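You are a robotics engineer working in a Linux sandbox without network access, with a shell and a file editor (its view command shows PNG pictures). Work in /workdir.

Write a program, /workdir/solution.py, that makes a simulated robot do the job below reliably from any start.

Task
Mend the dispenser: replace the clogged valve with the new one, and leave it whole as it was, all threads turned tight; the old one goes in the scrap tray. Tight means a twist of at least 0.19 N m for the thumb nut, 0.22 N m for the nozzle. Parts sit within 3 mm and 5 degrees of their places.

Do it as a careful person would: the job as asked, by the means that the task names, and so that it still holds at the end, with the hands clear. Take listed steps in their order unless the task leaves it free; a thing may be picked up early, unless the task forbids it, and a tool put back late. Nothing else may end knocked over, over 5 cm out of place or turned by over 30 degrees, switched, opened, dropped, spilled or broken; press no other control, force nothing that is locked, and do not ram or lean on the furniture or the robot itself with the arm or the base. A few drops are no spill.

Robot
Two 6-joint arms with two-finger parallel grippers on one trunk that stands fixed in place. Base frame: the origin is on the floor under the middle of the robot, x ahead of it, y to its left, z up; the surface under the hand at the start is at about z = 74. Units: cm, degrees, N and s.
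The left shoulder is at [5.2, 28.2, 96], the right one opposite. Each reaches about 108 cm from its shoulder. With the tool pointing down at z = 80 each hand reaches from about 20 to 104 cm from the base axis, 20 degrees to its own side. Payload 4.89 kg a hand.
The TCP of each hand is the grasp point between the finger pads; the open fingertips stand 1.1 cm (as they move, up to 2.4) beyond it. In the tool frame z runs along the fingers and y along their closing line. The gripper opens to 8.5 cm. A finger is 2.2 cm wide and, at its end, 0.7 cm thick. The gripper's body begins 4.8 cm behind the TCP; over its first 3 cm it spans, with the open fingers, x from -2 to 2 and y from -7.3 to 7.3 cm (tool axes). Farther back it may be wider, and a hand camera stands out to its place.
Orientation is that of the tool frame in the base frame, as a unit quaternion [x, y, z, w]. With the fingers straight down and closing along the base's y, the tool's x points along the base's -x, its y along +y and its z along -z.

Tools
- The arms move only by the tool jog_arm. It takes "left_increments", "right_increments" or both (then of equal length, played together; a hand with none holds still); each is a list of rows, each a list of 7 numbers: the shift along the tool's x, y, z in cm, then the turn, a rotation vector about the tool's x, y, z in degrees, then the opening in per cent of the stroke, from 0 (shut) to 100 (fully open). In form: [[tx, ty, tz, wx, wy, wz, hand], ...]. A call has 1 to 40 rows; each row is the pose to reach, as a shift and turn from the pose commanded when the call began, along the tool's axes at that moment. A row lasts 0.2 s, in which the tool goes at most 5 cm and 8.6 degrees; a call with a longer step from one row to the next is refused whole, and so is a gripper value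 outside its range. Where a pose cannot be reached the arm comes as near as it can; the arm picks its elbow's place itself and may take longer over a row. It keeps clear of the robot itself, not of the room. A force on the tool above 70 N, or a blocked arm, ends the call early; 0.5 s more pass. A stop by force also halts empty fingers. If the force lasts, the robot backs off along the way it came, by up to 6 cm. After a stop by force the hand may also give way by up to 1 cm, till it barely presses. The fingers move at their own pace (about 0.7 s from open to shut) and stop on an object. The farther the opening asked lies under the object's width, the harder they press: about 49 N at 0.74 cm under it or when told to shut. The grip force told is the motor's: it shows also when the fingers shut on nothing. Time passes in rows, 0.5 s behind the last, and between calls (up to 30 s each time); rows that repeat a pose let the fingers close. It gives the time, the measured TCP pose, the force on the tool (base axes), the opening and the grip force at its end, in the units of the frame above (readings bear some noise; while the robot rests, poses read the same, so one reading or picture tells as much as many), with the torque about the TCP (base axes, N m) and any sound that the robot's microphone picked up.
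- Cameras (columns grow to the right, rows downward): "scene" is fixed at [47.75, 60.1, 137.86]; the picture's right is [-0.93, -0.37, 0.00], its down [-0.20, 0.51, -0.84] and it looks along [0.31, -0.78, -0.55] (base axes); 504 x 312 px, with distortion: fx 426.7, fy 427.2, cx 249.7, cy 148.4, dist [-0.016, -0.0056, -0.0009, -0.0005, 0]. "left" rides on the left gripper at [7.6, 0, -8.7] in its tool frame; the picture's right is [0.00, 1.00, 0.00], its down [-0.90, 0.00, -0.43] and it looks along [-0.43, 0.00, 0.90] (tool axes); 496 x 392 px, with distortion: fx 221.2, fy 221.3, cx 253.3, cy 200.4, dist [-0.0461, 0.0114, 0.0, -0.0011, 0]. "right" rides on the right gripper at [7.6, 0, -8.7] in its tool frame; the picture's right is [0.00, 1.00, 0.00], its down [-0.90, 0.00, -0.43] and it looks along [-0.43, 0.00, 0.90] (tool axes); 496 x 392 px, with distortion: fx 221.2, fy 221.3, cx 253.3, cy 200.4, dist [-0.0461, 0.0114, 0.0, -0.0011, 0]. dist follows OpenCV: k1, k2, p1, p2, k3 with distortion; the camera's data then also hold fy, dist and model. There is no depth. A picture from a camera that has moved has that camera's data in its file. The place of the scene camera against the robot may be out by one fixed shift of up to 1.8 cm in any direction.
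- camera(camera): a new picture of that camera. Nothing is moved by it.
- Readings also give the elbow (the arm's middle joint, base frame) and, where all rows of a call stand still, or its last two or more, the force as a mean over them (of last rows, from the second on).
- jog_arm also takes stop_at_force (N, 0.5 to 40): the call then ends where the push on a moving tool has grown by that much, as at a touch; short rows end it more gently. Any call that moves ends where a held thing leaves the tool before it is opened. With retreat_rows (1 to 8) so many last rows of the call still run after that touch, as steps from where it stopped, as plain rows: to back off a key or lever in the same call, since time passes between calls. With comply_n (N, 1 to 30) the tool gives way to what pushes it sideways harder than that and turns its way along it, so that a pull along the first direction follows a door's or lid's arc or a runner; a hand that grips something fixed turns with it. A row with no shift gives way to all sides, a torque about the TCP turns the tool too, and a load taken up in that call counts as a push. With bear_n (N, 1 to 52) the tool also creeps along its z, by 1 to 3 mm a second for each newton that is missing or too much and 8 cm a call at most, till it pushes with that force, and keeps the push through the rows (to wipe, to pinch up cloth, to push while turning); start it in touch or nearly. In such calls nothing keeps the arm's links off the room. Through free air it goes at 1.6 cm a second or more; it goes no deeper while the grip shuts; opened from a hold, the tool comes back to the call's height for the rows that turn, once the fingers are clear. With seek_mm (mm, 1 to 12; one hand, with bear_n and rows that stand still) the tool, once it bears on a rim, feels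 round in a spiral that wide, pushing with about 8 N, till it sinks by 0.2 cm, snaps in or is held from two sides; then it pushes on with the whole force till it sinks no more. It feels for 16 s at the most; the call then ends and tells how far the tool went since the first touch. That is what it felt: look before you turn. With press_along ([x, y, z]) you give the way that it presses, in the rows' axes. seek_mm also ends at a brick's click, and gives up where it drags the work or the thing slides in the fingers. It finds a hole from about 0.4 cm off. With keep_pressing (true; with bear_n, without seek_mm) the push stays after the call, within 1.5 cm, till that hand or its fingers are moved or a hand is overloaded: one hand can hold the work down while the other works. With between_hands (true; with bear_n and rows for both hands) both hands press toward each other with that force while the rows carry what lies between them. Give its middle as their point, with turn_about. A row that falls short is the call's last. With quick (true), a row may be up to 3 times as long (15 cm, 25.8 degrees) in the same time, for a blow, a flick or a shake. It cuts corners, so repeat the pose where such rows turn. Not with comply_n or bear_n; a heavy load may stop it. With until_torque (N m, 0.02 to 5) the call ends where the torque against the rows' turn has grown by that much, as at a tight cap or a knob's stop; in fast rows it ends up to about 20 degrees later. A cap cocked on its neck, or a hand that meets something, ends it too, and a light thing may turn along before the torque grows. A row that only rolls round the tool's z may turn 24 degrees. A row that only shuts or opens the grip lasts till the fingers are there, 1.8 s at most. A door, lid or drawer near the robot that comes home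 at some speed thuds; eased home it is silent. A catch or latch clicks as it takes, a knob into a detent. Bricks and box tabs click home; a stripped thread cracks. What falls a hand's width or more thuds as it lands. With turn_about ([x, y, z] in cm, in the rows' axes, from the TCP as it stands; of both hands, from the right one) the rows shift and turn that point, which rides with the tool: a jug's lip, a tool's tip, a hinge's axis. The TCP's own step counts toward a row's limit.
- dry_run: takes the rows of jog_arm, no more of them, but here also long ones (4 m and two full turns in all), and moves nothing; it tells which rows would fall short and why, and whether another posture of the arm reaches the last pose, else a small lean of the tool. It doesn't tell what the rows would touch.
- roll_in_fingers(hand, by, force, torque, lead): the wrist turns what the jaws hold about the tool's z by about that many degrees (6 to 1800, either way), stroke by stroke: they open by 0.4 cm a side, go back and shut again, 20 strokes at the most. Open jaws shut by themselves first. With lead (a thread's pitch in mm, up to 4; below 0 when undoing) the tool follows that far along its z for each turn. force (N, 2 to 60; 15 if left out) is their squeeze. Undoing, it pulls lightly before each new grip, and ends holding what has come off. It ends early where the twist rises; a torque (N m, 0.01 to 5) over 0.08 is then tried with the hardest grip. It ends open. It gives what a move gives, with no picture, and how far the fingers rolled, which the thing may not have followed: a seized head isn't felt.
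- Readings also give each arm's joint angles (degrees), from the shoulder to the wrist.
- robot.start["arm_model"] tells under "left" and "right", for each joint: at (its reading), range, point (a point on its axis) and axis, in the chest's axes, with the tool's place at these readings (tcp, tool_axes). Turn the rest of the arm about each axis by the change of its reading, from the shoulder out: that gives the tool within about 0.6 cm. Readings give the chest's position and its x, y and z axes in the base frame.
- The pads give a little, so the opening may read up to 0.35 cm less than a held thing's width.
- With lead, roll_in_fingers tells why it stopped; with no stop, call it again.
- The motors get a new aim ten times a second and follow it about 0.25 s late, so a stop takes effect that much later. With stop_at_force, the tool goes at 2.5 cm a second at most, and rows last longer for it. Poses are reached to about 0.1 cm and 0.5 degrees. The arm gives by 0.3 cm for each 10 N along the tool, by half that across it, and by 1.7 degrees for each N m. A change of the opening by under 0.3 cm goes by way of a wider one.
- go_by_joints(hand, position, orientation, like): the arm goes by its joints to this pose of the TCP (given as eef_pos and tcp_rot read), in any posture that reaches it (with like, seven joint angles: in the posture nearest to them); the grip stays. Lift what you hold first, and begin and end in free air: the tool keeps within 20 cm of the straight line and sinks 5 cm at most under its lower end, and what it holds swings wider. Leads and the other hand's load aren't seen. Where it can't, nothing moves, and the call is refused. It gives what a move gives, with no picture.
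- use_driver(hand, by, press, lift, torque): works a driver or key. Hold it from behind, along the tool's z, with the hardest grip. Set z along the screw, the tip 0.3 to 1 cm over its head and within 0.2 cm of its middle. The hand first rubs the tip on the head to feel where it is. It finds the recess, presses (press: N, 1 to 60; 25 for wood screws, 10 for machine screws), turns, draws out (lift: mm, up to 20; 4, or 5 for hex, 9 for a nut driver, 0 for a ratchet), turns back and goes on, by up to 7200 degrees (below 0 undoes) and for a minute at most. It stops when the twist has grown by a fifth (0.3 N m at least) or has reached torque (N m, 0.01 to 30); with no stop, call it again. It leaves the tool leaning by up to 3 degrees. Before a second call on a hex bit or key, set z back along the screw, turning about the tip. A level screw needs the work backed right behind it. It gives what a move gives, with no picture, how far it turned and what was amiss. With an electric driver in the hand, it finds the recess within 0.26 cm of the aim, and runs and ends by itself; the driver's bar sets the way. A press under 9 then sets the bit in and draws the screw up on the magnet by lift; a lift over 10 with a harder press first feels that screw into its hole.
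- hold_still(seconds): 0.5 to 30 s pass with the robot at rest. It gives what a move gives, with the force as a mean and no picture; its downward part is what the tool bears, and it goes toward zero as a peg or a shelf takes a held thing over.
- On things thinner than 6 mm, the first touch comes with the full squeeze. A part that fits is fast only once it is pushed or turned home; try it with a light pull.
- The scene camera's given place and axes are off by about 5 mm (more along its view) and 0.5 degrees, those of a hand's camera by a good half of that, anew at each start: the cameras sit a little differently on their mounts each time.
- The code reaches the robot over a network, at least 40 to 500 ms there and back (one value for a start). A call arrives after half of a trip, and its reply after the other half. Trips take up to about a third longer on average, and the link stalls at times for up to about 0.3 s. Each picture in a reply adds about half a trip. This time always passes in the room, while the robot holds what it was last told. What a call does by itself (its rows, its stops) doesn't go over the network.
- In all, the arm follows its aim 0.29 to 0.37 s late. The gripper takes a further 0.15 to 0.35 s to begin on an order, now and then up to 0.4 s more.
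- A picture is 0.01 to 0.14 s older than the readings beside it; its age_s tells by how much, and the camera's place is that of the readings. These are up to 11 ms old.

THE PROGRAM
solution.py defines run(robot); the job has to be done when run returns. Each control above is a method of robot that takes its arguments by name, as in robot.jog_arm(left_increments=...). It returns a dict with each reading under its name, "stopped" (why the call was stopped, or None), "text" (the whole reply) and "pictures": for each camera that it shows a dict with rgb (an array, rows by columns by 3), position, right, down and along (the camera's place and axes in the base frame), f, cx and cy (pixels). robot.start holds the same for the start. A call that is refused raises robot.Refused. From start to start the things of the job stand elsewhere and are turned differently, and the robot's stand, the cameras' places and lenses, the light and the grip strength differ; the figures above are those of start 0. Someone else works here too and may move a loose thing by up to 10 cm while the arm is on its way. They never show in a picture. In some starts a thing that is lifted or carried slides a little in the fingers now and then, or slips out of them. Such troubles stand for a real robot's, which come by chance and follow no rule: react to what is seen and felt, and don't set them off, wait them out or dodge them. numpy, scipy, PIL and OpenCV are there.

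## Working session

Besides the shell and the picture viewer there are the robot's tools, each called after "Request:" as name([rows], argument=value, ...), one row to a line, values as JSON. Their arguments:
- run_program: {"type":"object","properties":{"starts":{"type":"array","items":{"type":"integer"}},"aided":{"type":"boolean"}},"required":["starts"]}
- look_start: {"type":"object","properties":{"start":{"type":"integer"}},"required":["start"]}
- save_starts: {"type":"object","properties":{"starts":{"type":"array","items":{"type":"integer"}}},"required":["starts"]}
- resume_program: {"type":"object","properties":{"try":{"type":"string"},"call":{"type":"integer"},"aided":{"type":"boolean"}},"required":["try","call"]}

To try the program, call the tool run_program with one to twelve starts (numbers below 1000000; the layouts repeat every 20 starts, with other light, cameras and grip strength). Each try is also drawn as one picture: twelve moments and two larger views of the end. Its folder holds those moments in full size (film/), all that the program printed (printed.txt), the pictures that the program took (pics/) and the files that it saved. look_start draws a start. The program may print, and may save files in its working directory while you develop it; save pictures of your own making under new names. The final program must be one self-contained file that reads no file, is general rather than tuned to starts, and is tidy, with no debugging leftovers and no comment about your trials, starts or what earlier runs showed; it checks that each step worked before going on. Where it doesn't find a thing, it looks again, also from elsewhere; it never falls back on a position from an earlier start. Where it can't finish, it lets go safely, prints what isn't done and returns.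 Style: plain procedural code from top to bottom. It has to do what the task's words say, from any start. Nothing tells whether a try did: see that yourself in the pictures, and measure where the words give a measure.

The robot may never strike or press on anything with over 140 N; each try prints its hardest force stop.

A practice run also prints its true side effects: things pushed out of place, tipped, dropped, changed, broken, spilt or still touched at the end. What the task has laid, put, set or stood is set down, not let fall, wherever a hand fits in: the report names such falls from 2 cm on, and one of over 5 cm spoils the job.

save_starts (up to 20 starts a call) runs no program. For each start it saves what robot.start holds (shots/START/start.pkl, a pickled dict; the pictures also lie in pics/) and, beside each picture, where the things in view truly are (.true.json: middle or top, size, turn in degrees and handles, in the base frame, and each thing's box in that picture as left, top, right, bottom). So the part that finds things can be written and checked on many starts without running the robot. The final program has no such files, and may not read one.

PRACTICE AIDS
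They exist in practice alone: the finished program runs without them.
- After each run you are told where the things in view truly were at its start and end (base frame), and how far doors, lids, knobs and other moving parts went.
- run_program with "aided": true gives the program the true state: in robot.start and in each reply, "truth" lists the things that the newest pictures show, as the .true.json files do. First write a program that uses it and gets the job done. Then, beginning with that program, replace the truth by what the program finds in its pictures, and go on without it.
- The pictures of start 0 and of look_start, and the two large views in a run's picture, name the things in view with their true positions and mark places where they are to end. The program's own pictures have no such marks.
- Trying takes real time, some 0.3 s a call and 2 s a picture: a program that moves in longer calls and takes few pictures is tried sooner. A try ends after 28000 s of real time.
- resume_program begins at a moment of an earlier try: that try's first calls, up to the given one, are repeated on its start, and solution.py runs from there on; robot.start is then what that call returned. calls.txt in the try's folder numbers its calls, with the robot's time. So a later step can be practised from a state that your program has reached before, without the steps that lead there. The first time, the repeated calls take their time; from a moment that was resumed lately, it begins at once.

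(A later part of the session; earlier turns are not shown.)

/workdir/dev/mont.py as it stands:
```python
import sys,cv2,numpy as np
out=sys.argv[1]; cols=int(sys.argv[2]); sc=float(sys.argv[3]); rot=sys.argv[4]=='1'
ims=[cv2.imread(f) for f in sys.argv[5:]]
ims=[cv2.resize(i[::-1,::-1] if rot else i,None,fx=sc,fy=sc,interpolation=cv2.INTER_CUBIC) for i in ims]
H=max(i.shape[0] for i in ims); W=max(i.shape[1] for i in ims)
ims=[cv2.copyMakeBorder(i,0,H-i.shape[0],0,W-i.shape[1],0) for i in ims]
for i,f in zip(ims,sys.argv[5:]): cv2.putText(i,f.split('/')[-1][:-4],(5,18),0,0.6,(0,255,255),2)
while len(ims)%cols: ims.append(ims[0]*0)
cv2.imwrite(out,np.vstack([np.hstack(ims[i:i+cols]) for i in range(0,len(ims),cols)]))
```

Request:
run_program(starts=[15,5,16,3], aided=true)

```text
start 15: the program ran to its end; ended at 60 s after 29 calls; force stops 0; side effects: none; picture: runs/005_start15/film.png
truly, at the start (base frame, cm): new valve middle [65.1, 20.6, 76.1], turned -40.0 degrees; clamp plate middle [58.0, 5.0, 82.0], turned -90.0 degrees; thumb nut middle [58.0, 11.4, 83.1], turned -90.0 degrees; thumb nut middle [58.0, -1.4, 83.1], turned -90.0 degrees; nozzle middle [58.0, 5.0, 85.3], turned -90.0 degrees; scrap top [57.8, -17.3, 74.4], turned -90.0 degrees; yellow plug middle [61.0, -38.1, 74.9], turned 0.0 degrees; red plug middle [54.5, -38.1, 74.9], turned 0.0 degrees; scrap tray middle [57.8, -17.3, 75.4], turned -90.0 degrees; brown plug middle [48.0, -38.1, 74.9], turned 0.0 degrees; green plug middle [41.5, -38.1, 74.9], turned 0.0 degrees; leaflet middle [84.0, -5.4, 87.3], turned -81.0 degrees
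truly, at the end (base frame, cm): new valve middle [65.1, 20.6, 76.1], turned -40.0 degrees; clamp plate middle [58.0, 5.0, 82.0], turned -90.0 degrees; thumb nut middle [58.0, 11.4, 83.1], turned -90.0 degrees; thumb nut middle [58.0, -1.4, 83.1], turned -90.0 degrees; nozzle middle [58.0, 5.0, 85.3], turned -90.0 degrees; scrap top [57.8, -17.3, 74.4], turned -90.0 degrees; scrap tray middle [57.8, -17.3, 75.4], turned -90.0 degrees; leaflet middle [84.0, -5.4, 87.3], turned -81.0 degrees; yellow plug middle [61.0, -38.1, 74.9], turned 0.0 degrees; red plug middle [54.5, -38.1, 74.9], turned 0.0 degrees; brown plug middle [48.0, -38.1, 74.9], turned 0.0 degrees; green plug middle [41.5, -38.1, 74.9], turned 0.0 degrees
2.7 real 2.2 move [  3.09 -25.9  -16.36] err [ 0.04  0.03 -0.05] [0.11 0.   0.  ] None [0.1, 0.6, 0.0]
3.9 real 0.8 move [0. 0. 0.] err [ 0.05  0.05 -0.04] [0. 0. 0.] None [-0.3, 0.9, 0.2]
6.1 real 1.3 move [0. 0. 0.] err [ 0.05  0.05 -0.04] [0. 0. 0.] None [0.7, 0.6, -0.8]
7.2 real 2.9 move [1. 0. 0.] err [ 0.03 -0.01 -0.01] [0. 0. 0.] None [-0.1, -0.2, 0.0]
8.4 real 0.7 move [0.05 0.   0.  ] err [ 0.03 -0.08 -0.01] [0. 0. 0.] None [-0.2, -0.6, 0.1]
9.6 real 0.7 move [0.05 0.   0.  ] err [ 0.07 -0.03 -0.03] [0. 0. 0.] None [0.6, 0.5, 0.6]
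10.7 real 0.8 move [-0.05  0.    0.  ] err [ 0.12 -0.03 -0.03] [0. 0. 0.] None [0.4, 0.5, 0.2]
11.9 real 0.9 move [-0.05  0.    0.  ] err [ 0.04  0.01 -0.03] [0. 0. 0.] None [0.4, -0.8, -0.3]
13.1 real 1.3 move [-0.1  0.   0. ] err [ 0.09 -0.03 -0.05] [0. 0. 0.] None [0.1, 0.0, -0.1]
14.3 real 0.9 move [-0.9  0.   0. ] err [ 0.12  0.   -0.04] [0. 0. 0.] None [-0.8, 0.7, 0.3]
15.6 real 0.9 move [0. 1. 0.] err [ 0.07 -0.05 -0.06] [0. 0. 0.] None [0.1, 0.0, -0.6]
16.8 real 0.8 move [0.   0.05 0.  ] err [ 0.08 -0.09 -0.07] [0. 0. 0.] None [0.4, 0.0, 0.4]
18.0 real 0.8 move [ 0.   -0.05  0.  ] err [ 0.08 -0.04 -0.07] [0. 0. 0.] None [0.7, 0.1, 0.2]
19.2 real 1.7 move [ 0.  -0.1  0. ] err [-0.02  0.02 -0.06] [0. 0. 0.] None [-0.2, 0.7, -0.5]
20.4 real 0.8 move [ 0.  -0.9  0. ] err [ 0.01 -0.02 -0.06] [0.   0.   0.11] None [0.1, -0.4, 0.7]
21.6 real 0.9 move [0. 0. 3.] err [ 0.   -0.23 -0.06] [0. 0. 0.] None [-0.1, 0.4, 0.2]
22.8 real 0.8 move [ 0.  0. -3.] err [ 0.09 -0.1   0.05] [0. 0. 0.] None [0.1, 0.3, -0.4]
23.9 real 1.0 move [0. 0. 3.] err [ 0.07 -0.11  0.01] [0. 0. 0.] None [-0.5, 0.5, 0.6]
25.1 real 1.8 move [ 0.  0. -3.] err [ 0.03 -0.16  0.08] [0. 0. 0.] None [0.2, 0.5, -0.3]
26.3 real 1.1 move [ 0.  0. -1.] err [ 0.09 -0.12  0.03] [0. 0. 0.] None [-0.4, -0.7, 0.1]
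27.5 real 0.8 move [ 0.  0. -1.] err [ 0.19 -0.06  0.07] [0. 0. 0.] None [0.2, -0.3, -1.7]
29.2 real 1.4 move [0. 0. 0.] err [ 0.07 -0.03 -0.04] [0.   0.16 0.16] None [-0.3, -0.2, 0.2]
30.9 real 2.1 move [0. 0. 0.] err [ 0.02 -0.05 -0.03] [-0.08  0.14 -0.02] None [0.6, 0.1, -0.3]
33.2 real 1.5 move [0. 0. 0.] err [ 0.04  0.04 -0.01] [ 0.   -0.11  0.11] None [-0.7, -0.3, 0.2]
35.6 real 1.4 move [0. 0. 0.] err [ 0.03 -0.03  0.02] [-0.06  0.22  0.13] None [-0.6, -0.2, -0.6]
38.0 real 2.1 move [0. 0. 0.] err [0.14 0.04 0.04] [ 0.   -0.23  0.  ] None [-0.4, -0.2, -0.3]
hold 20 14.751215696334839
cam 1.7915363311767578
cam 1.801835060119629

start 5: the program ran to its end; ended at 52 s after 29 calls; force stops 0; side effects: none; picture: runs/005_start5/film.png
truly, at the start (base frame, cm): new valve middle [87.0, 24.2, 76.1], turned 4.0 degrees; clamp plate middle [78.0, 10.0, 82.0], turned -90.0 degrees; thumb nut middle [78.0, 16.4, 83.1], turned -90.0 degrees; thumb nut middle [78.0, 3.6, 83.1], turned -90.0 degrees; nozzle middle [78.0, 10.0, 85.3], turned -90.0 degrees; scrap top [86.3, -12.3, 74.4], turned -86.0 degrees; green plug middle [61.5, -33.1, 74.9], turned 0.0 degrees; brown plug middle [68.0, -33.1, 74.9], turned 0.0 degrees; red plug middle [74.5, -33.1, 74.9], turned 0.0 degrees
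truly, at the end (base frame, cm): new valve middle [87.0, 24.2, 76.1], turned 4.0 degrees; clamp plate middle [78.0, 10.0, 82.0], turned -90.0 degrees; thumb nut middle [78.0, 16.4, 83.1], turned -90.0 degrees; thumb nut middle [78.0, 3.6, 83.1], turned -90.0 degrees; nozzle middle [78.0, 10.0, 85.3], turned -90.0 degrees; scrap top [86.3, -12.3, 74.4], turned -86.0 degrees; scrap tray middle [86.3, -12.3, 75.4], turned -86.0 degrees; leaflet middle [107.9, 2.0, 87.3], turned -104.0 degrees; green plug middle [61.5, -33.1, 74.9], turned 0.0 degrees; brown plug middle [68.0, -33.1, 74.9], turned 0.0 degrees; red plug middle [74.5, -33.1, 74.9], turned 0.0 degrees
2.4 real 1.7 move [ 18.75 -18.83 -10.07] err [ 0.05  0.   -0.06] [0.11 0.11 0.  ] None [-0.9, 0.7, 0.2]
3.3 real 0.6 move [0. 0. 0.] err [ 0.02 -0.01 -0.04] [0. 0. 0.] None [-0.4, -0.1, -0.1]
5.2 real 1.2 move [0. 0. 0.] err [ 0.02 -0.01 -0.04] [0. 0. 0.] None [-0.8, 0.5, 0.2]
6.1 real 1.0 move [1. 0. 0.] err [-0.03 -0.05 -0.04] [0. 0. 0.] None [0.1, -0.1, 0.3]
7.0 real 0.6 move [0.05 0.   0.  ] err [ 0.04  0.   -0.03] [0. 0. 0.] None [-0.1, -0.1, 0.1]
8.0 real 0.6 move [0.05 0.   0.  ] err [-0.04 -0.02 -0.01] [0. 0. 0.] None [0.3, -0.1, 0.9]
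8.9 real 0.9 move [-0.05  0.    0.  ] err [ 0.01 -0.02 -0.01] [0. 0. 0.] None [-0.6, -0.5, 0.0]
9.8 real 0.6 move [-0.05  0.    0.  ] err [ 0.06 -0.02 -0.01] [0. 0. 0.] None [0.1, -0.3, 0.1]
10.7 real 0.7 move [-0.1  0.   0. ] err [ 0.06 -0.05 -0.02] [0. 0. 0.] None [0.5, -0.2, 0.3]
11.7 real 1.3 move [-0.9  0.   0. ] err [-0.02  0.    0.03] [ 0.   -0.11  0.  ] None [-0.2, -0.8, 0.5]
12.6 real 0.8 move [0. 1. 0.] err [-0.03 -0.04  0.02] [-0.11  0.    0.  ] None [0.5, -0.6, 0.2]
13.7 real 0.7 move [0.   0.05 0.  ] err [-0.03  0.04  0.01] [0. 0. 0.] None [-0.4, 0.7, -0.8]
14.6 real 0.7 move [ 0.   -0.05  0.  ] err [-0.02 -0.01  0.02] [0. 0. 0.] None [1.0, 0.8, -0.3]
15.6 real 0.8 move [ 0.  -0.1  0. ] err [-0.01  0.09  0.02] [0. 0. 0.] None [0.0, -0.6, 0.7]
16.5 real 0.8 move [ 0.  -0.9  0. ] err [0.02 0.05 0.03] [0. 0. 0.] None [0.6, -0.5, 0.4]
17.4 real 1.1 move [0. 0. 3.] err [0.   0.05 0.04] [0. 0. 0.] None [0.8, 0.1, 0.4]
18.3 real 0.7 move [ 0.  0. -3.] err [0.04 0.02 0.01] [0. 0. 0.] None [0.1, -0.9, 0.1]
19.2 real 0.7 move [0. 0. 3.] err [ 0.05 -0.04  0.06] [ 0.   -0.11  0.  ] None [0.6, -0.3, 0.4]
20.2 real 0.7 move [ 0.  0. -3.] err [ 0.08 -0.06  0.04] [0. 0. 0.] None [-0.9, -0.4, 0.1]
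21.1 real 0.8 move [ 0.  0. -1.] err [-0.03  0.02  0.02] [0. 0. 0.] None [0.1, 0.3, -0.8]
22.0 real 0.7 move [ 0.  0. -1.] err [ 0.05 -0.03  0.02] [0. 0. 0.] None [0.4, -0.2, 0.5]
23.5 real 1.6 move [0. 0. 0.] err [-0.02 -0.06  0.04] [ 0.16 -0.    0.16] None [-0.1, -1.0, 0.5]
24.8 real 1.1 move [0. 0. 0.] err [-0.01 -0.05  0.04] [-0.08  0.14 -0.02] None [0.8, 0.6, -0.8]
26.9 real 1.6 move [0. 0. 0.] err [-0.02 -0.04  0.06] [-0.11 -0.11 -0.11] None [0.5, 0.9, -0.4]
29.1 real 1.8 move [0. 0. 0.] err [ 0.   -0.02  0.05] [-0.03  0.11 -0.09] None [-0.1, 0.9, -0.7]
31.2 real 2.3 move [0. 0. 0.] err [ 0.   -0.01  0.02] [ 0.   -0.23  0.  ] None [0.7, 0.1, 0.3]
hold 20 14.232534885406494
cam 2.0208494663238525
cam 4.59382700920105

start 16: the program ran to its end; ended at 52 s after 29 calls; force stops 0; side effects: none; picture: runs/005_start16/film.png
truly, at the start (base frame, cm): new valve middle [72.9, 18.9, 76.1], turned 133.0 degrees; clamp plate middle [63.0, -5.0, 82.0], turned -90.0 degrees; thumb nut middle [63.0, 1.4, 83.1], turned -90.0 degrees; thumb nut middle [63.0, -11.4, 83.1], turned -90.0 degrees; nozzle middle [63.0, -5.0, 85.3], turned -90.0 degrees; scrap top [71.9, -29.5, 74.4], turned -97.0 degrees; brown plug middle [53.0, -48.1, 74.9], turned 0.0 degrees; green plug middle [46.5, -48.1, 74.9], turned 0.0 degrees; red plug middle [59.5, -48.1, 74.9], turned 0.0 degrees; yellow plug middle [66.0, -48.1, 74.9], turned 0.0 degrees; scrap tray middle [71.9, -29.5, 75.4], turned -97.0 degrees
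truly, at the end (base frame, cm): new valve middle [72.9, 18.9, 76.1], turned 133.0 degrees; clamp plate middle [63.0, -5.0, 82.0], turned -90.0 degrees; thumb nut middle [63.0, 1.4, 83.1], turned -90.0 degrees; thumb nut middle [63.0, -11.4, 83.1], turned -90.0 degrees; nozzle middle [63.0, -5.0, 85.3], turned -90.0 degrees; scrap top [71.9, -29.5, 74.4], turned -97.0 degrees; leaflet middle [89.8, -13.7, 87.3], turned -88.0 degrees; scrap tray middle [71.9, -29.5, 75.4], turned -97.0 degrees; brown plug middle [53.0, -48.1, 74.9], turned 0.0 degrees; green plug middle [46.5, -48.1, 74.9], turned 0.0 degrees; red plug middle [59.5, -48.1, 74.9], turned 0.0 degrees; yellow plug middle [66.0, -48.1, 74.9], turned 0.0 degrees
3.1 real 2.7 move [  1.77 -24.89 -17.48] err [-0.01  0.09 -0.06] [0. 0. 0.] None [-0.5, -0.7, 0.0]
4.9 real 1.1 move [0. 0. 0.] err [-0.08 -0.01 -0.02] [0. 0. 0.] None [1.0, 0.1, -1.0]
6.8 real 1.3 move [0. 0. 0.] err [-0.08  0.   -0.03] [0. 0. 0.] None [0.3, 0.4, 0.2]
7.6 real 1.0 move [1. 0. 0.] err [ 0.   -0.01 -0.03] [0. 0. 0.] None [-0.3, 0.3, -0.8]
8.5 real 0.7 move [0.05 0.   0.  ] err [-0.07 -0.02 -0.04] [0. 0. 0.] None [0.6, 0.5, -0.2]
9.4 real 0.6 move [0.05 0.   0.  ] err [ 0.   -0.05 -0.04] [0. 0. 0.] None [-0.2, -0.3, 0.1]
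10.3 real 0.8 move [-0.05  0.    0.  ] err [ 0.05 -0.05 -0.02] [0. 0. 0.] None [0.5, -0.2, -0.8]
11.1 real 0.7 move [-0.05  0.    0.  ] err [ 0.    0.   -0.01] [0. 0. 0.] None [0.7, 0.1, 0.0]
12.0 real 0.8 move [-0.1  0.   0. ] err [ 0.1   0.   -0.03] [0. 0. 0.] None [-0.4, -0.3, 0.5]
12.9 real 2.4 move [-0.9  0.   0. ] err [0.02 0.02 0.04] [0. 0. 0.] None [0.1, 0.1, 0.6]
13.7 real 0.8 move [0. 1. 0.] err [-0.01  0.02  0.06] [-0.11  0.    0.  ] None [-0.6, 0.8, 1.4]
14.6 real 0.7 move [0.   0.05 0.  ] err [-0.02 -0.04  0.04] [0. 0. 0.] None [0.3, 0.1, 1.0]
15.5 real 0.7 move [ 0.   -0.05  0.  ] err [-0.02  0.01  0.04] [0. 0. 0.] None [-0.4, 0.2, -0.8]
16.4 real 0.8 move [ 0.  -0.1  0. ] err [ 0.   -0.03  0.04] [0. 0. 0.] None [0.3, -0.6, -0.4]
17.2 real 0.7 move [ 0.  -0.9  0. ] err [0.02 0.01 0.04] [0. 0. 0.] None [-1.2, -0.2, -0.4]
18.1 real 0.8 move [0. 0. 3.] err [-0.05 -0.05 -0.05] [0. 0. 0.] None [-0.7, 0.0, -0.5]
19.0 real 0.6 move [ 0.  0. -3.] err [ 0.04 -0.06  0.09] [0. 0. 0.] None [-1.4, -0.3, 0.2]
19.8 real 0.6 move [0. 0. 3.] err [-0.05  0.01  0.03] [0. 0. 0.] None [-0.2, 0.4, -0.7]
20.7 real 0.7 move [ 0.  0. -3.] err [-0.03 -0.01  0.09] [0. 0. 0.] None [-0.4, -0.1, 0.4]
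21.6 real 0.6 move [ 0.  0. -1.] err [-0.01 -0.01  0.07] [0. 0. 0.] None [0.4, 0.1, -0.6]
22.4 real 0.6 move [ 0.  0. -1.] err [-0.03 -0.03  0.03] [0. 0. 0.] None [-0.2, -0.2, 0.0]
23.9 real 1.5 move [0. 0. 0.] err [-0.02 -0.04  0.04] [ 0.16 -0.    0.16] None [0.4, -0.4, -0.6]
25.2 real 0.9 move [0. 0. 0.] err [0.14 0.1  0.02] [-0.11  0.03 -3.35] None [0.0, 0.0, 0.7]
27.3 real 1.4 move [0. 0. 0.] err [0.05 0.12 0.04] [-0.11 -0.11 -3.78] None [-0.3, -0.2, 0.1]
29.3 real 1.6 move [0. 0. 0.] err [0.08 0.1  0.09] [-0.25  0.05 -3.87] None [-0.8, -0.3, 1.0]
31.4 real 2.0 move [0. 0. 0.] err [0.09 0.11 0.01] [ 0.    0.   -3.44] None [-0.1, 0.7, 0.8]
hold 20 13.731626987457275
cam 1.7172465324401855
cam 1.0720796585083008

start 3: the program ran to its end; ended at 61 s after 29 calls; force stops 0; side effects: none; picture: runs/005_start3/film.png
truly, at the start (base frame, cm): new valve middle [72.5, 14.6, 76.1], turned -50.0 degrees; clamp plate middle [73.0, 0.0, 82.0], turned -90.0 degrees; thumb nut middle [73.0, 6.4, 83.1], turned -90.0 degrees; thumb nut middle [73.0, -6.4, 83.1], turned -90.0 degrees; nozzle middle [73.0, 0.0, 85.3], turned -90.0 degrees; scrap top [79.6, -22.0, 74.4], turned -73.0 degrees; green plug middle [56.5, -43.1, 74.9], turned 0.0 degrees
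truly, at the end (base frame, cm): new valve middle [72.5, 14.6, 76.1], turned -50.0 degrees; clamp plate middle [73.0, 0.0, 82.0], turned -90.0 degrees; thumb nut middle [73.0, 6.4, 83.1], turned -90.0 degrees; thumb nut middle [73.0, -6.4, 83.1], turned -90.0 degrees; nozzle middle [73.0, 0.0, 85.3], turned -90.0 degrees; scrap top [79.6, -22.0, 74.4], turned -73.0 degrees; leaflet middle [100.0, 5.7, 87.3], turned -86.0 degrees; scrap tray middle [79.6, -22.0, 75.4], turned -73.0 degrees; green plug middle [56.5, -43.1, 74.9], turned 0.0 degrees
3.3 real 2.2 move [  5.72 -28.43 -13.25] err [0.09 0.01 0.01] [0. 0. 0.] None [0.4, 0.5, 0.6]
5.2 real 1.3 move [0. 0. 0.] err [ 0.06 -0.04  0.03] [0. 0. 0.] None [0.2, -0.2, 0.7]
7.4 real 2.3 move [0. 0. 0.] err [ 0.06 -0.04  0.03] [0. 0. 0.] None [0.9, -0.2, -0.1]
8.6 real 0.8 move [1. 0. 0.] err [ 0.02 -0.09 -0.01] [0. 0. 0.] None [-0.2, -0.6, -0.4]
9.8 real 1.0 move [0.05 0.   0.  ] err [-0.03 -0.07 -0.02] [0. 0. 0.] None [0.1, 1.0, -0.3]
10.9 real 0.8 move [0.05 0.   0.  ] err [-0.03  0.04  0.  ] [0. 0. 0.] None [0.6, 0.4, 0.8]
12.1 real 1.8 move [-0.05  0.    0.  ] err [0.02 0.04 0.  ] [0. 0. 0.] None [0.3, -0.8, 0.2]
13.3 real 0.8 move [-0.05  0.    0.  ] err [ 0.02 -0.07 -0.01] [0. 0. 0.] None [0.0, 0.5, -0.6]
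14.6 real 0.9 move [-0.1  0.   0. ] err [ 0.02 -0.01 -0.02] [0. 0. 0.] None [-0.1, -0.5, -0.3]
15.7 real 0.9 move [-0.9  0.   0. ] err [-0.01 -0.   -0.07] [0. 0. 0.] None [0.1, 0.0, 0.2]
16.9 real 1.0 move [0. 1. 0.] err [ 0.08 -0.07 -0.07] [0. 0. 0.] None [-1.3, -0.3, 0.3]
18.1 real 1.2 move [0.   0.05 0.  ] err [ 0.07 -0.13 -0.08] [0. 0. 0.] None [-0.4, -0.7, 0.1]
19.2 real 1.1 move [ 0.   -0.05  0.  ] err [ 0.07 -0.08 -0.08] [0. 0. 0.] None [0.0, 0.3, -0.1]
20.4 real 0.9 move [ 0.  -0.1  0. ] err [-0.02 -0.06  0.04] [0. 0. 0.] None [0.1, 0.5, -0.2]
21.7 real 1.1 move [ 0.  -0.9  0. ] err [ 0.02 -0.07  0.01] [0. 0. 0.] None [0.9, -1.4, 0.4]
22.9 real 0.9 move [0. 0. 3.] err [-0.04  0.   -0.04] [0. 0. 0.] None [0.3, 0.2, -0.1]
24.0 real 1.6 move [ 0.  0. -3.] err [-0.09 -0.02 -0.03] [0. 0. 0.] None [0.1, -0.2, -0.1]
25.2 real 1.0 move [0. 0. 3.] err [-0.04 -0.02 -0.14] [0. 0. 0.] None [-0.3, 0.9, -0.1]
26.3 real 0.7 move [ 0.  0. -3.] err [-0.04 -0.01 -0.08] [0. 0. 0.] None [0.6, 0.4, -0.3]
27.5 real 0.8 move [ 0.  0. -1.] err [-0.01 -0.01  0.  ] [0. 0. 0.] None [0.5, 0.2, 0.9]
28.6 real 0.9 move [ 0.  0. -1.] err [-0.07  0.01 -0.08] [0. 0. 0.] None [-0.3, -0.2, 0.7]
30.4 real 1.6 move [0. 0. 0.] err [-0.03 -0.01  0.01] [0.08 0.08 0.16] None [0.4, 0.1, 0.1]
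32.0 real 1.1 move [0. 0. 0.] err [-0.03 -0.02 -0.03] [-0.08  0.14  0.09] None [0.4, -0.2, 0.1]
34.4 real 1.9 move [0. 0. 0.] err [-0.04 -0.03  0.01] [ 0.   -0.11 -0.23] None [-0.7, 0.2, 0.5]
36.8 real 2.1 move [0. 0. 0.] err [-0.04 -0.01 -0.01] [0.05 0.25 0.02] None [0.2, 0.0, -0.7]
39.2 real 1.6 move [0. 0. 0.] err [-0.03 -0.02 -0.02] [-0.11  0.    0.  ] None [-0.3, 0.1, 0.4]
hold 20 14.75505256652832
cam 2.1890769004821777
cam 1.6277363300323486
```

```bash
cd /workdir; ls -l --time-style=full-iso runs/*/printed.txt
```

```text
-rw-r--r-- 1 agent agent 6781 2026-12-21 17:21:03.409794819 +0000 runs/002_start15/printed.txt
-rw-r--r-- 1 agent agent  904 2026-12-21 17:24:36.153802151 +0000 runs/003_start15/printed.txt
-rw-r--r-- 1 agent agent 2394 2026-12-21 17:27:37.233808392 +0000 runs/004_start15/printed.txt
-rw-r--r-- 1 agent agent 2479 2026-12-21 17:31:26.481816293 +0000 runs/005_start15/printed.txt
-rw-r--r-- 1 agent agent 2470 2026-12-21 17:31:30.710712723 +0000 runs/005_start16/printed.txt
-rw-r--r-- 1 agent agent 2460 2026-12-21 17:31:32.365816495 +0000 runs/005_start3/printed.txt
-rw-r--r-- 1 agent agent 2494 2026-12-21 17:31:22.189816145 +0000 runs/005_start5/printed.txt
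```

```bash
cd /workdir; cat > dev/base.py <<'EOF'
import numpy as np, cv2, pickle, sys
from scipy.spatial.transform import Rotation as Rot
DOWN = np.array([[-1.,0,0],[0,1,0],[0,0,-1]])
S = {}
h='left'
def log(*a):
    with open('log.txt','a') as f: print(*a,file=f)
def Rz(a): return Rot.from_euler('z',a,degrees=True).as_matrix()
def Ry(a): return Rot.from_euler('y',a,degrees=True).as_matrix()
def Rx(a): return Rot.from_euler('x',a,degrees=True).as_matrix()
def pose():
    r=S['r']; return np.array(r[h+'_eef_pos'],float), Rot.from_quat(r[h+'_tcp_rot']).as_matrix()
def show(r,tag=''):
    S['n']+=1
    p=r[h+'_eef_pos']; R=Rot.from_quat(r[h+'_tcp_rot']).as_matrix()
    e=Rot.from_matrix(R@DOWN.T).as_euler('zyx',degrees=True).round(1)
    extra=[l for l in r['text'].split('\n') if not l.startswith(('left_','right_','t:','chest','left joints','right joints','stopped'))]
    log(S['n'],tag,r['t'],p,e,'F',r[h+'_wrist_force'],'T',r[h+'_ft_torque'],'gap',r[h+'_finger_gap'],r[h+'_finger_force'],r['stopped'] or '',extra or '')
def jog(rows,tag='',**kw):
    r=S['robot'].jog_arm(**{h+'_increments':[[float(v) for v in x] for x in rows]},**kw); S['r']=r; show(r,tag); return r
def sync(): S['c']=list(pose())
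def go(pos=None,yaw=None,grip=None,step=4.0,tag='',hold=0,R=None,rs=8,**kw):
    p0,R0=S['c']
    if pos is None: pos=p0
    if R is None: R=R0 if yaw is None else Rz(yaw)@DOWN
    if grip is not None: S['grip']=min(100,grip/8.5*100)
    d=R0.T@(np.array(pos,float)-p0); w=Rot.from_matrix(R0.T@R).as_rotvec(degrees=True)
    n=int(max(1,np.ceil(np.linalg.norm(d)/step),np.ceil(np.linalg.norm(w)/rs)))
    n=min(n,40-hold)
    rows=[[*(d*(i+1)/n),*(w*(i+1)/n),S['grip']] for i in range(n)]
    rows+= [rows[-1]]*hold
    r=jog(rows,tag,**kw)
    S['c']=[np.array(pos,float),R]
    if r['stopped'] or 'bear_n' in kw: sync()
    return r
def up(dz,**kw): return go(S['c'][0]+[0,0,dz],**kw)
def grip(g): return go(grip=g,hold=2,tag='grip')
def snap(name,cam='left'):
    S['n']+=1
    r=S['robot'].camera(camera=cam)
    p=r['pictures'][cam]
    pickle.dump(dict(pic=p,truth=r.get('truth'),r={k:v for k,v in S['r'].items() if k!='pictures'}),open(name+'.pkl','wb'))
    cv2.imwrite(name+'.png',p['rgb'][...,::-1]); return r
def init(robot,g=8.5):
    S['robot']=robot; S['r']=robot.start; S['grip']=g/8.5*100; S['n']=0; sync()
def truth(r,name):
    return [t for t in r['truth'] if t['name']==name]
def tr(r,*names):
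    for t in r['truth']:
        if t['name'] in names: log('    TRUE',t['name'],t.get('centre'),t['yaw'],t.get('tilt'),t.get('foot_top_z'))
def roll(tag='roll',**kw):
    r=S['robot'].roll_in_fingers(hand=h,**kw); S['r']=r; show(r,tag); sync(); return r
def still(s=1):
    r=S['robot'].hold_still(seconds=s); S['r']=r; show(r,'still'); return r
EOF
cat > dev/e5.py <<'EOF'
def run(robot):
    init(robot,3.3)
    D=np.array([58,5,0.])
    go(D+[0,0,95],0); snap('n0')
    P=D+[-13,-14,0]
    go(P+[0,0,95]); go(P+[0,0,78]); r=go(P+[0,0,76],step=.25,stop_at_force=3,tag='set'); tr(r,'nozzle')
    grip(5.5); up(10); r=snap('n1'); tr(r,'nozzle')
    go(D+[0,0,95],grip=8.5); r=snap('d0'); tr(r,'diffuser')
    go(D+[0,0,90],grip=4.3); go(D+[0,0,85.0],step=1,stop_at_force=5); snap('d1'); grip(2.0); r=snap('d2'); tr(r,'diffuser')
    r=up(1,step=.25,stop_at_force=15);tr(r,'diffuser'); r=up(5,step=.5,stop_at_force=15); r=snap('d3'); tr(r,'diffuser')
    P=D+[-13,-7,0]
    go(P+[0,0,92]); go(P+[0,0,78]); r=go(P+[0,0,76],step=.25,stop_at_force=3,tag='set'); tr(r,'diffuser')
    grip(4.3); up(8); r=snap('d4'); tr(r,'diffuser')
    go(P+[0,0,92]); 
    N=D+[0,6.4,0]
    go(N+[0,0,92],grip=8.5); snap('t0')
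    go(N+[0,0,89],grip=4.0); go(N+[0,0,85.0],step=1,stop_at_force=5); snap('t1')
    r=roll(by=-360,lead=-1,force=30); tr(r,'thumb nut')
    r=roll(by=-1800,lead=-1,force=30); tr(r,'thumb nut'); snap('t2')
EOF
cat dev/base.py dev/e5.py > solution.py; cat runs/004_start15/calls.txt
```

```text
1 2.7 s jog_arm
2 3.0 s camera
3 4.8 s jog_arm
4 8.0 s jog_arm
5 8.1 s camera
6 48.0 s roll_in_fingers
7 48.1 s camera
8 88.5 s roll_in_fingers
9 97.8 s roll_in_fingers
10 98.2 s camera
11 101.2 s jog_arm
12 101.5 s camera
13 103.5 s jog_arm
14 103.8 s camera
```

Request:
resume_program(try="runs/004_start15", call=13, aided=true)

```text
start 15: the program ran to its end; ended at 266 s after 33 calls; force stops 0; side effects: none; picture: runs/006_start15/film.png
truly, at the start (base frame, cm): new valve middle [65.1, 20.6, 76.1], turned -40.0 degrees; clamp plate middle [58.0, 5.0, 82.0], turned -90.0 degrees; thumb nut middle [58.0, 11.4, 83.1], turned -90.0 degrees; thumb nut middle [58.0, -1.4, 83.1], turned -90.0 degrees; nozzle middle [58.0, 5.0, 85.3], turned -90.0 degrees; scrap top [57.8, -17.3, 74.4], turned -90.0 degrees; yellow plug middle [61.0, -38.1, 74.9], turned 0.0 degrees; red plug middle [54.5, -38.1, 74.9], turned 0.0 degrees; scrap tray middle [57.8, -17.3, 75.4], turned -90.0 degrees; brown plug middle [48.0, -38.1, 74.9], turned 0.0 degrees; green plug middle [41.5, -38.1, 74.9], turned 0.0 degrees; leaflet middle [84.0, -5.4, 87.3], turned -81.0 degrees
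truly, at the end (base frame, cm): new valve middle [65.1, 20.6, 76.1], turned -40.0 degrees; clamp plate middle [58.0, 5.0, 82.0], turned -90.0 degrees; diffuser middle [45.0, -2.1, 74.9], turned -90.0 degrees; thumb nut middle [58.0, 11.4, 83.5], turned 41.0 degrees; thumb nut middle [58.0, -1.4, 83.1], turned -90.0 degrees; nozzle middle [45.1, -8.8, 76.9], turned -90.0 degrees; scrap top [57.8, -17.3, 74.4], turned -90.0 degrees; leaflet middle [84.0, -5.4, 87.3], turned -81.0 degrees; scrap tray middle [57.8, -17.3, 75.4], turned -90.0 degrees; yellow plug middle [61.0, -38.1, 74.9], turned 0.0 degrees; red plug middle [54.5, -38.1, 74.9], turned 0.0 degrees; brown plug middle [48.0, -38.1, 74.9], turned 0.0 degrees; green plug middle [41.5, -38.1, 74.9], turned 0.0 degrees
```

```bash
cd /workdir; d=$(ls -d runs/* | tail -1); cat $d/log.txt; cd $d;  python3 ../../dev/mont.py ../../pics/v1.png 4 1 1 n0.png n1.png d0.png d1.png d2.png d3.png d4.png t0.png t1.png t2.png
```

```text
1  107.7 [58.05, 5.11, 94.98] [ 0.1 -0.1  0.2] F [-0.6, 0.0, 0.2] T [-0.01, 0.03, 0.02] gap 3.99 27.9  
3  110.2 [45.06, -9.01, 94.93] [ 0.2 -0.1  0.2] F [-0.1, -0.3, -0.5] T [0.01, -0.03, -0.01] gap 3.99 28.7  
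4  112.2 [45.13, -8.84, 78.07] [ 0.2 -0.1  0.2] F [0.0, -0.2, -0.9] T [0.01, -0.01, -0.01] gap 3.99 27.6  
5 set 114.5 [45.08, -8.83, 76.79] [ 0.2 -0.1  0.2] F [0.8, -0.8, 1.5] T [-0.03, 0.0, -0.01] gap 3.99 28.2 stopped in row 7 (left hand): the force on the tool changed by as much as was asked; the commanded pose now lies on the row's line, as far along as the tool got 
    TRUE nozzle [45.1, -8.8, 76.9] -90.0 0 [74.0, 79.8]
6 grip 116.5 [45.08, -8.83, 76.78] [ 0.2 -0.1  0.2] F [0.2, 0.0, 0.8] T [-0.02, 0.04, -0.02] gap 5.48 0.0  
7  118.0 [45.13, -8.82, 86.74] [ 0.2 -0.1  0.1] F [0.6, -1.0, 0.4] T [0.0, -0.05, -0.01] gap 5.48 0.2  
    TRUE nozzle [45.1, -8.8, 76.9] -90.0 0 [74.0, 79.8]
9  120.8 [58.07, 5.03, 95.09] [ 0.1  0.1 -0.1] F [0.0, 0.1, -0.7] T [0.02, 0.02, -0.01] gap 8.49 0.0  
    TRUE diffuser [58.0, 5.0, 83.3] -90.0 0 [82.4, 84.3]
11  123.4 [58.1, 5.05, 89.92] [ 0.2  0.1 -0. ] F [0.1, -0.2, 0.2] T [0.02, -0.02, -0.03] gap 4.36 0.1  
12  126.4 [58.03, 4.9, 84.93] [ 0.1  0.1 -0. ] F [0.2, 0.1, 0.9] T [0.01, -0.02, 0.03] gap 4.36 0.0  
14 grip 129.7 [58.04, 4.94, 84.93] [0.2 0.2 0.3] F [0.1, 3.2, 0.7] T [0.04, 0.04, -0.01] gap 2.8 35.7  
    TRUE diffuser [58.0, 5.0, 83.3] -90.0 0 [82.4, 84.3]
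16  132.0 [58.11, 4.98, 85.97] [0.2 0.2 0.1] F [-0.3, 0.6, -0.3] T [0.01, 0.01, 0.0] gap 2.8 35.7  
    TRUE diffuser [58.1, 5.0, 84.4] -90.0 0 [83.4, 85.4]
17  135.2 [58.04, 4.92, 90.89] [0.2 0.2 0.1] F [0.0, 0.7, 0.3] T [0.0, 0.01, -0.01] gap 2.8 36.0  
    TRUE diffuser [58.0, 4.9, 89.3] -90.0 0 [88.4, 90.3]
19  137.4 [45.07, -2.08, 92.16] [0.2 0.1 0.1] F [0.1, 0.6, -1.0] T [0.0, -0.03, 0.0] gap 2.8 36.5  
20  139.2 [45.11, -2.2, 78.07] [0.2 0.1 0.1] F [0.3, 0.2, 0.5] T [0.01, 0.0, -0.04] gap 2.8 36.1  
21 set 141.7 [45.03, -2.08, 76.53] [0.2 0.1 0.1] F [0.6, 0.1, 1.6] T [0.01, -0.02, -0.01] gap 2.8 36.3 stopped in row 8 (left hand): the force on the tool changed by as much as was asked; the commanded pose now lies on the row's line, as far along as the tool got 
    TRUE diffuser [45.0, -2.1, 75.0] -90.0 0 [74.0, 75.9]
22 grip 143.8 [45.03, -2.08, 76.53] [0.2 0.2 0.1] F [0.2, -0.3, -1.6] T [-0.02, -0.02, 0.03] gap 4.27 0.2  
23  145.4 [44.97, -2.19, 84.57] [ 0.2  0.  -0. ] F [0.6, 0.0, 0.0] T [-0.02, 0.01, -0.03] gap 4.27 0.1  
    TRUE diffuser [45.0, -2.1, 74.9] -90.0 0 [74.0, 75.9]
25  147.3 [44.76, -2.05, 91.78] [ 0.2  0.  -0. ] F [-0.1, 0.3, -0.1] T [-0.02, -0.02, -0.01] gap 4.27 0.2  
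26  149.3 [57.89, 11.43, 92.12] [ 0.1  0.1 -0.1] F [0.0, 0.2, 0.2] T [-0.01, 0.01, 0.0] gap 8.52 0.0  
28  151.7 [57.87, 11.39, 89.07] [0.1 0.1 0.1] F [-0.3, 0.0, -0.1] T [-0.02, -0.01, -0.01] gap 3.98 0.1  
29  154.3 [57.98, 11.4, 85.07] [0.1 0.1 0.1] F [0.9, 0.1, -0.8] T [0.02, 0.0, -0.01] gap 3.98 0.0  
31 roll 194.1 [58.02, 11.42, 85.23] [-0.2  0.1  0.2] F [-0.6, -0.4, -0.2] T [-0.02, -0.02, 0.04] gap 3.89 0.0  ['fingers rolled: -360.0', 'strokes: 4']
    TRUE thumb nut [58.0, 11.4, 83.2] -90.0 0 [82.5, 84.0]
    TRUE thumb nut [58.0, -1.4, 83.1] -90.0 0 [82.4, 83.9]
32 roll 265.3 [57.97, 11.45, 85.58] [ 1.298e+02 -1.000e-01 -0.000e+00] F [0.1, 0.2, 0.0] T [0.03, 0.02, 0.02] gap 3.89 0.0  ['fingers rolled: -850.0', 'strokes: 6']
    TRUE thumb nut [58.0, 11.4, 83.5] 41.0 0 [82.7, 84.2]
    TRUE thumb nut [58.0, -1.4, 83.1] -90.0 0 [82.4, 83.9]
```

View /workdir/pics/v1.png

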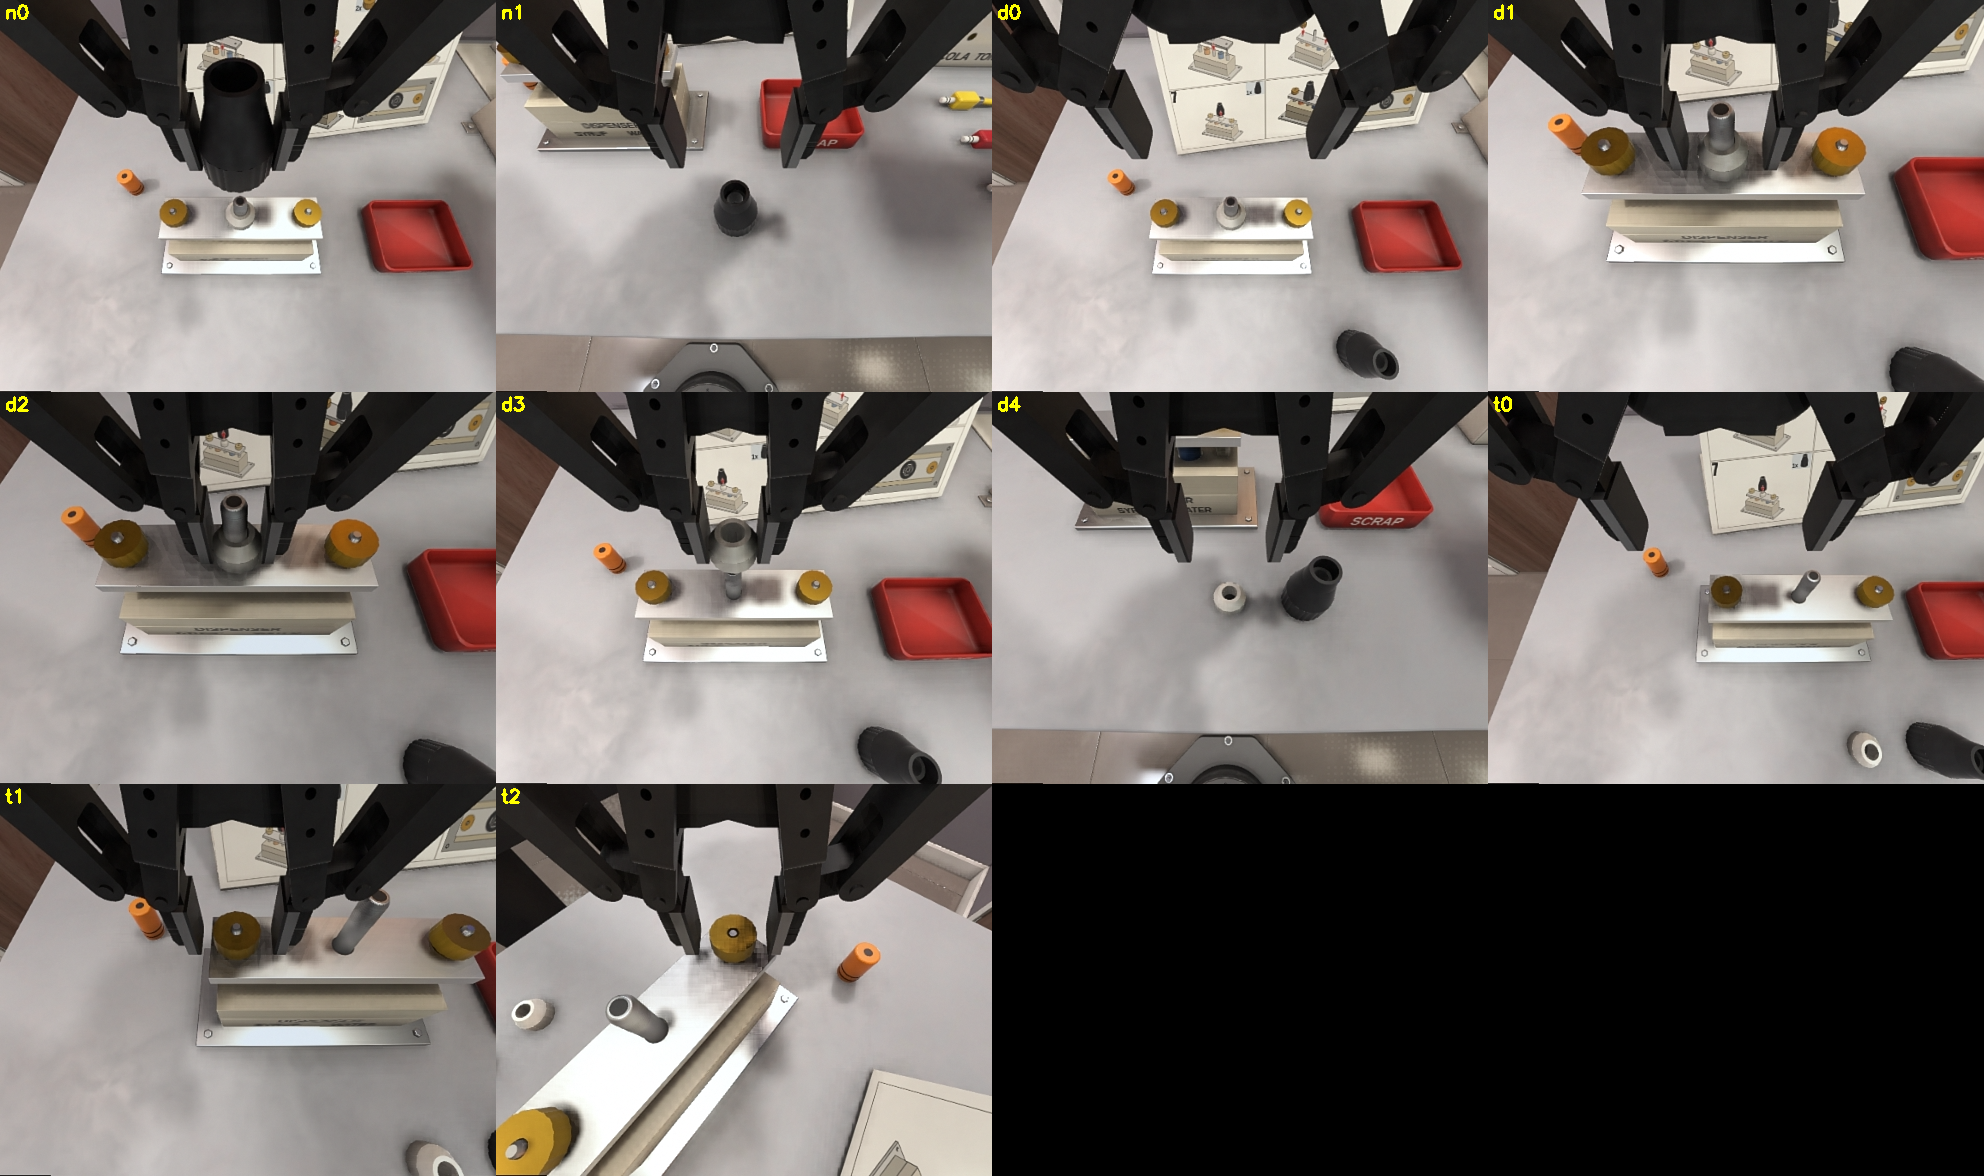

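```bash
cd /workdir; cat >> dev/base.py <<'EOF'
def j7(): return S['r'][h+'_joint angles'][-1]
def yawnow(): return j7()-S['r'][h+'_joint angles'][0]
def spin(to_j7,g=None,dz=0,tag='spin',**kw):
    p0,R0=S['c']; a=to_j7-j7(); n=int(max(1,np.ceil(abs(a)/23.5)))
    if g is not None: S['grip']=g/8.5*100
    rows=[[0,0,-dz*(i+1)/n,0,0,-a*(i+1)/n,S['grip']] for i in range(n)]
    r=jog(rows,tag,**kw); S['c']=[p0+[0,0,dz],Rz(a)@R0]
    if r['stopped'] or 'bear_n' in kw: sync()
    return r
def undo(name,w,lead,maxn=10):
    for k in range(maxn):
        o=(w+1.0)/8.5*100; c=(w-0.6)/8.5*100
        a=-165-j7(); n=int(max(1,np.ceil(abs(a)/23.5)))
        rows=[[0,0,0,0,0,0,o]]+[[0,0,0,0,0,-a*(i+1)/n,o] for i in range(n)]+[[0,0,0,0,0,-a,o]]*2+[[0,0,0,0,0,-a,c]]*2
        m=14; dz=lead*328/360
        rows+=[[0,0,-dz*(i+1)/m,0,0,-a-328*(i+1)/m,c] for i in range(m)]
        r=jog(rows,'stroke'); S['grip']=c; S['c']=[S['c'][0]+[0,0,dz],Rz(a+328)@S['c'][1]]; tr(r,name)
        r=up(.25,hold=3,tag='pull'); tr(r,name)
        if r['left_wrist_force'][2]>-3: return True
        up(-.25)
EOF
cat > dev/e6.py <<'EOF'
def run(robot):
    init(robot,3.9)
    D=np.array([58,5,0.])
    N=D+[0,6.4,0]
    go(N+[0,0,85.3],yaw=130)
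    undo('thumb nut',2.6,.1)
    r=up(2,step=.25,stop_at_force=10); tr(r,'thumb nut'); up(4); go(yaw=0,rs=23); snap('t3')
    P=D+[-13,0,0]
    go(P+[0,0,92]); go(P+[0,0,78]); r=go(P+[0,0,76],step=.25,stop_at_force=3,tag='set'); tr(r,'thumb nut')
    grip(4.3); up(8); r=snap('t4'); tr(r,'thumb nut')
    go(P+[0,0,92]); 
    N=D+[0,-6.4,0]
    go(N+[0,0,92],grip=4); go(N+[0,0,85.0],step=1,stop_at_force=5)
    undo('thumb nut',2.6,.1)
    r=up(2,step=.25,stop_at_force=10); tr(r,'thumb nut'); up(4); go(yaw=0,rs=23); snap('t5')
    P=D+[-13,7,0]
    go(P+[0,0,92]); go(P+[0,0,78]); r=go(P+[0,0,76],step=.25,stop_at_force=3,tag='set'); tr(r,'thumb nut')
    grip(4.3); up(8); go(P+[0,0,95]); go(D+[0,0,92],grip=8.5); snap('p0'); go(yaw=90,rs=23); snap('p1')
EOF
cat dev/base.py dev/e6.py > solution.py; tail -2 runs/006_start15/calls.txt
```

```text
45 265.3 s roll_in_fingers
46 265.6 s camera
```

Request:
resume_program(try="runs/006_start15", call=45, aided=true)

```text
start 15: the program ran to its end; ended at 426 s after 56 calls; force stops 0; side effects: none; picture: runs/007_start15/film.png
truly, at the start (base frame, cm): new valve middle [65.1, 20.6, 76.1], turned -40.0 degrees; clamp plate middle [58.0, 5.0, 82.0], turned -90.0 degrees; thumb nut middle [58.0, 11.4, 83.1], turned -90.0 degrees; thumb nut middle [58.0, -1.4, 83.1], turned -90.0 degrees; nozzle middle [58.0, 5.0, 85.3], turned -90.0 degrees; scrap top [57.8, -17.3, 74.4], turned -90.0 degrees; yellow plug middle [61.0, -38.1, 74.9], turned 0.0 degrees; red plug middle [54.5, -38.1, 74.9], turned 0.0 degrees; scrap tray middle [57.8, -17.3, 75.4], turned -90.0 degrees; brown plug middle [48.0, -38.1, 74.9], turned 0.0 degrees; green plug middle [41.5, -38.1, 74.9], turned 0.0 degrees; leaflet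 middle [84.0, -5.4, 87.3], turned -81.0 degrees
truly, at the end (base frame, cm): new valve middle [65.1, 20.6, 76.1], turned -40.0 degrees; clamp plate middle [58.0, 5.0, 82.0], turned -90.0 degrees; diffuser middle [44.9, -2.1, 74.9], turned -91.0 degrees; thumb nut middle [45.0, 5.0, 74.7], turned 159.0 degrees; thumb nut middle [44.9, 12.0, 74.7], turned -87.0 degrees; nozzle middle [45.0, -8.8, 76.9], turned -81.0 degrees; scrap top [57.8, -17.3, 74.4], turned -90.0 degrees; scrap tray middle [57.8, -17.3, 75.4], turned -90.0 degrees; leaflet middle [84.0, -5.4, 87.3], turned -81.0 degrees; yellow plug middle [61.0, -38.1, 74.9], turned 0.0 degrees; red plug middle [54.5, -38.1, 74.9], turned 0.0 degrees; brown plug middle [48.0, -38.1, 74.9], turned 0.0 degrees; green plug middle [41.5, -38.1, 74.9], turned 0.0 degrees
```

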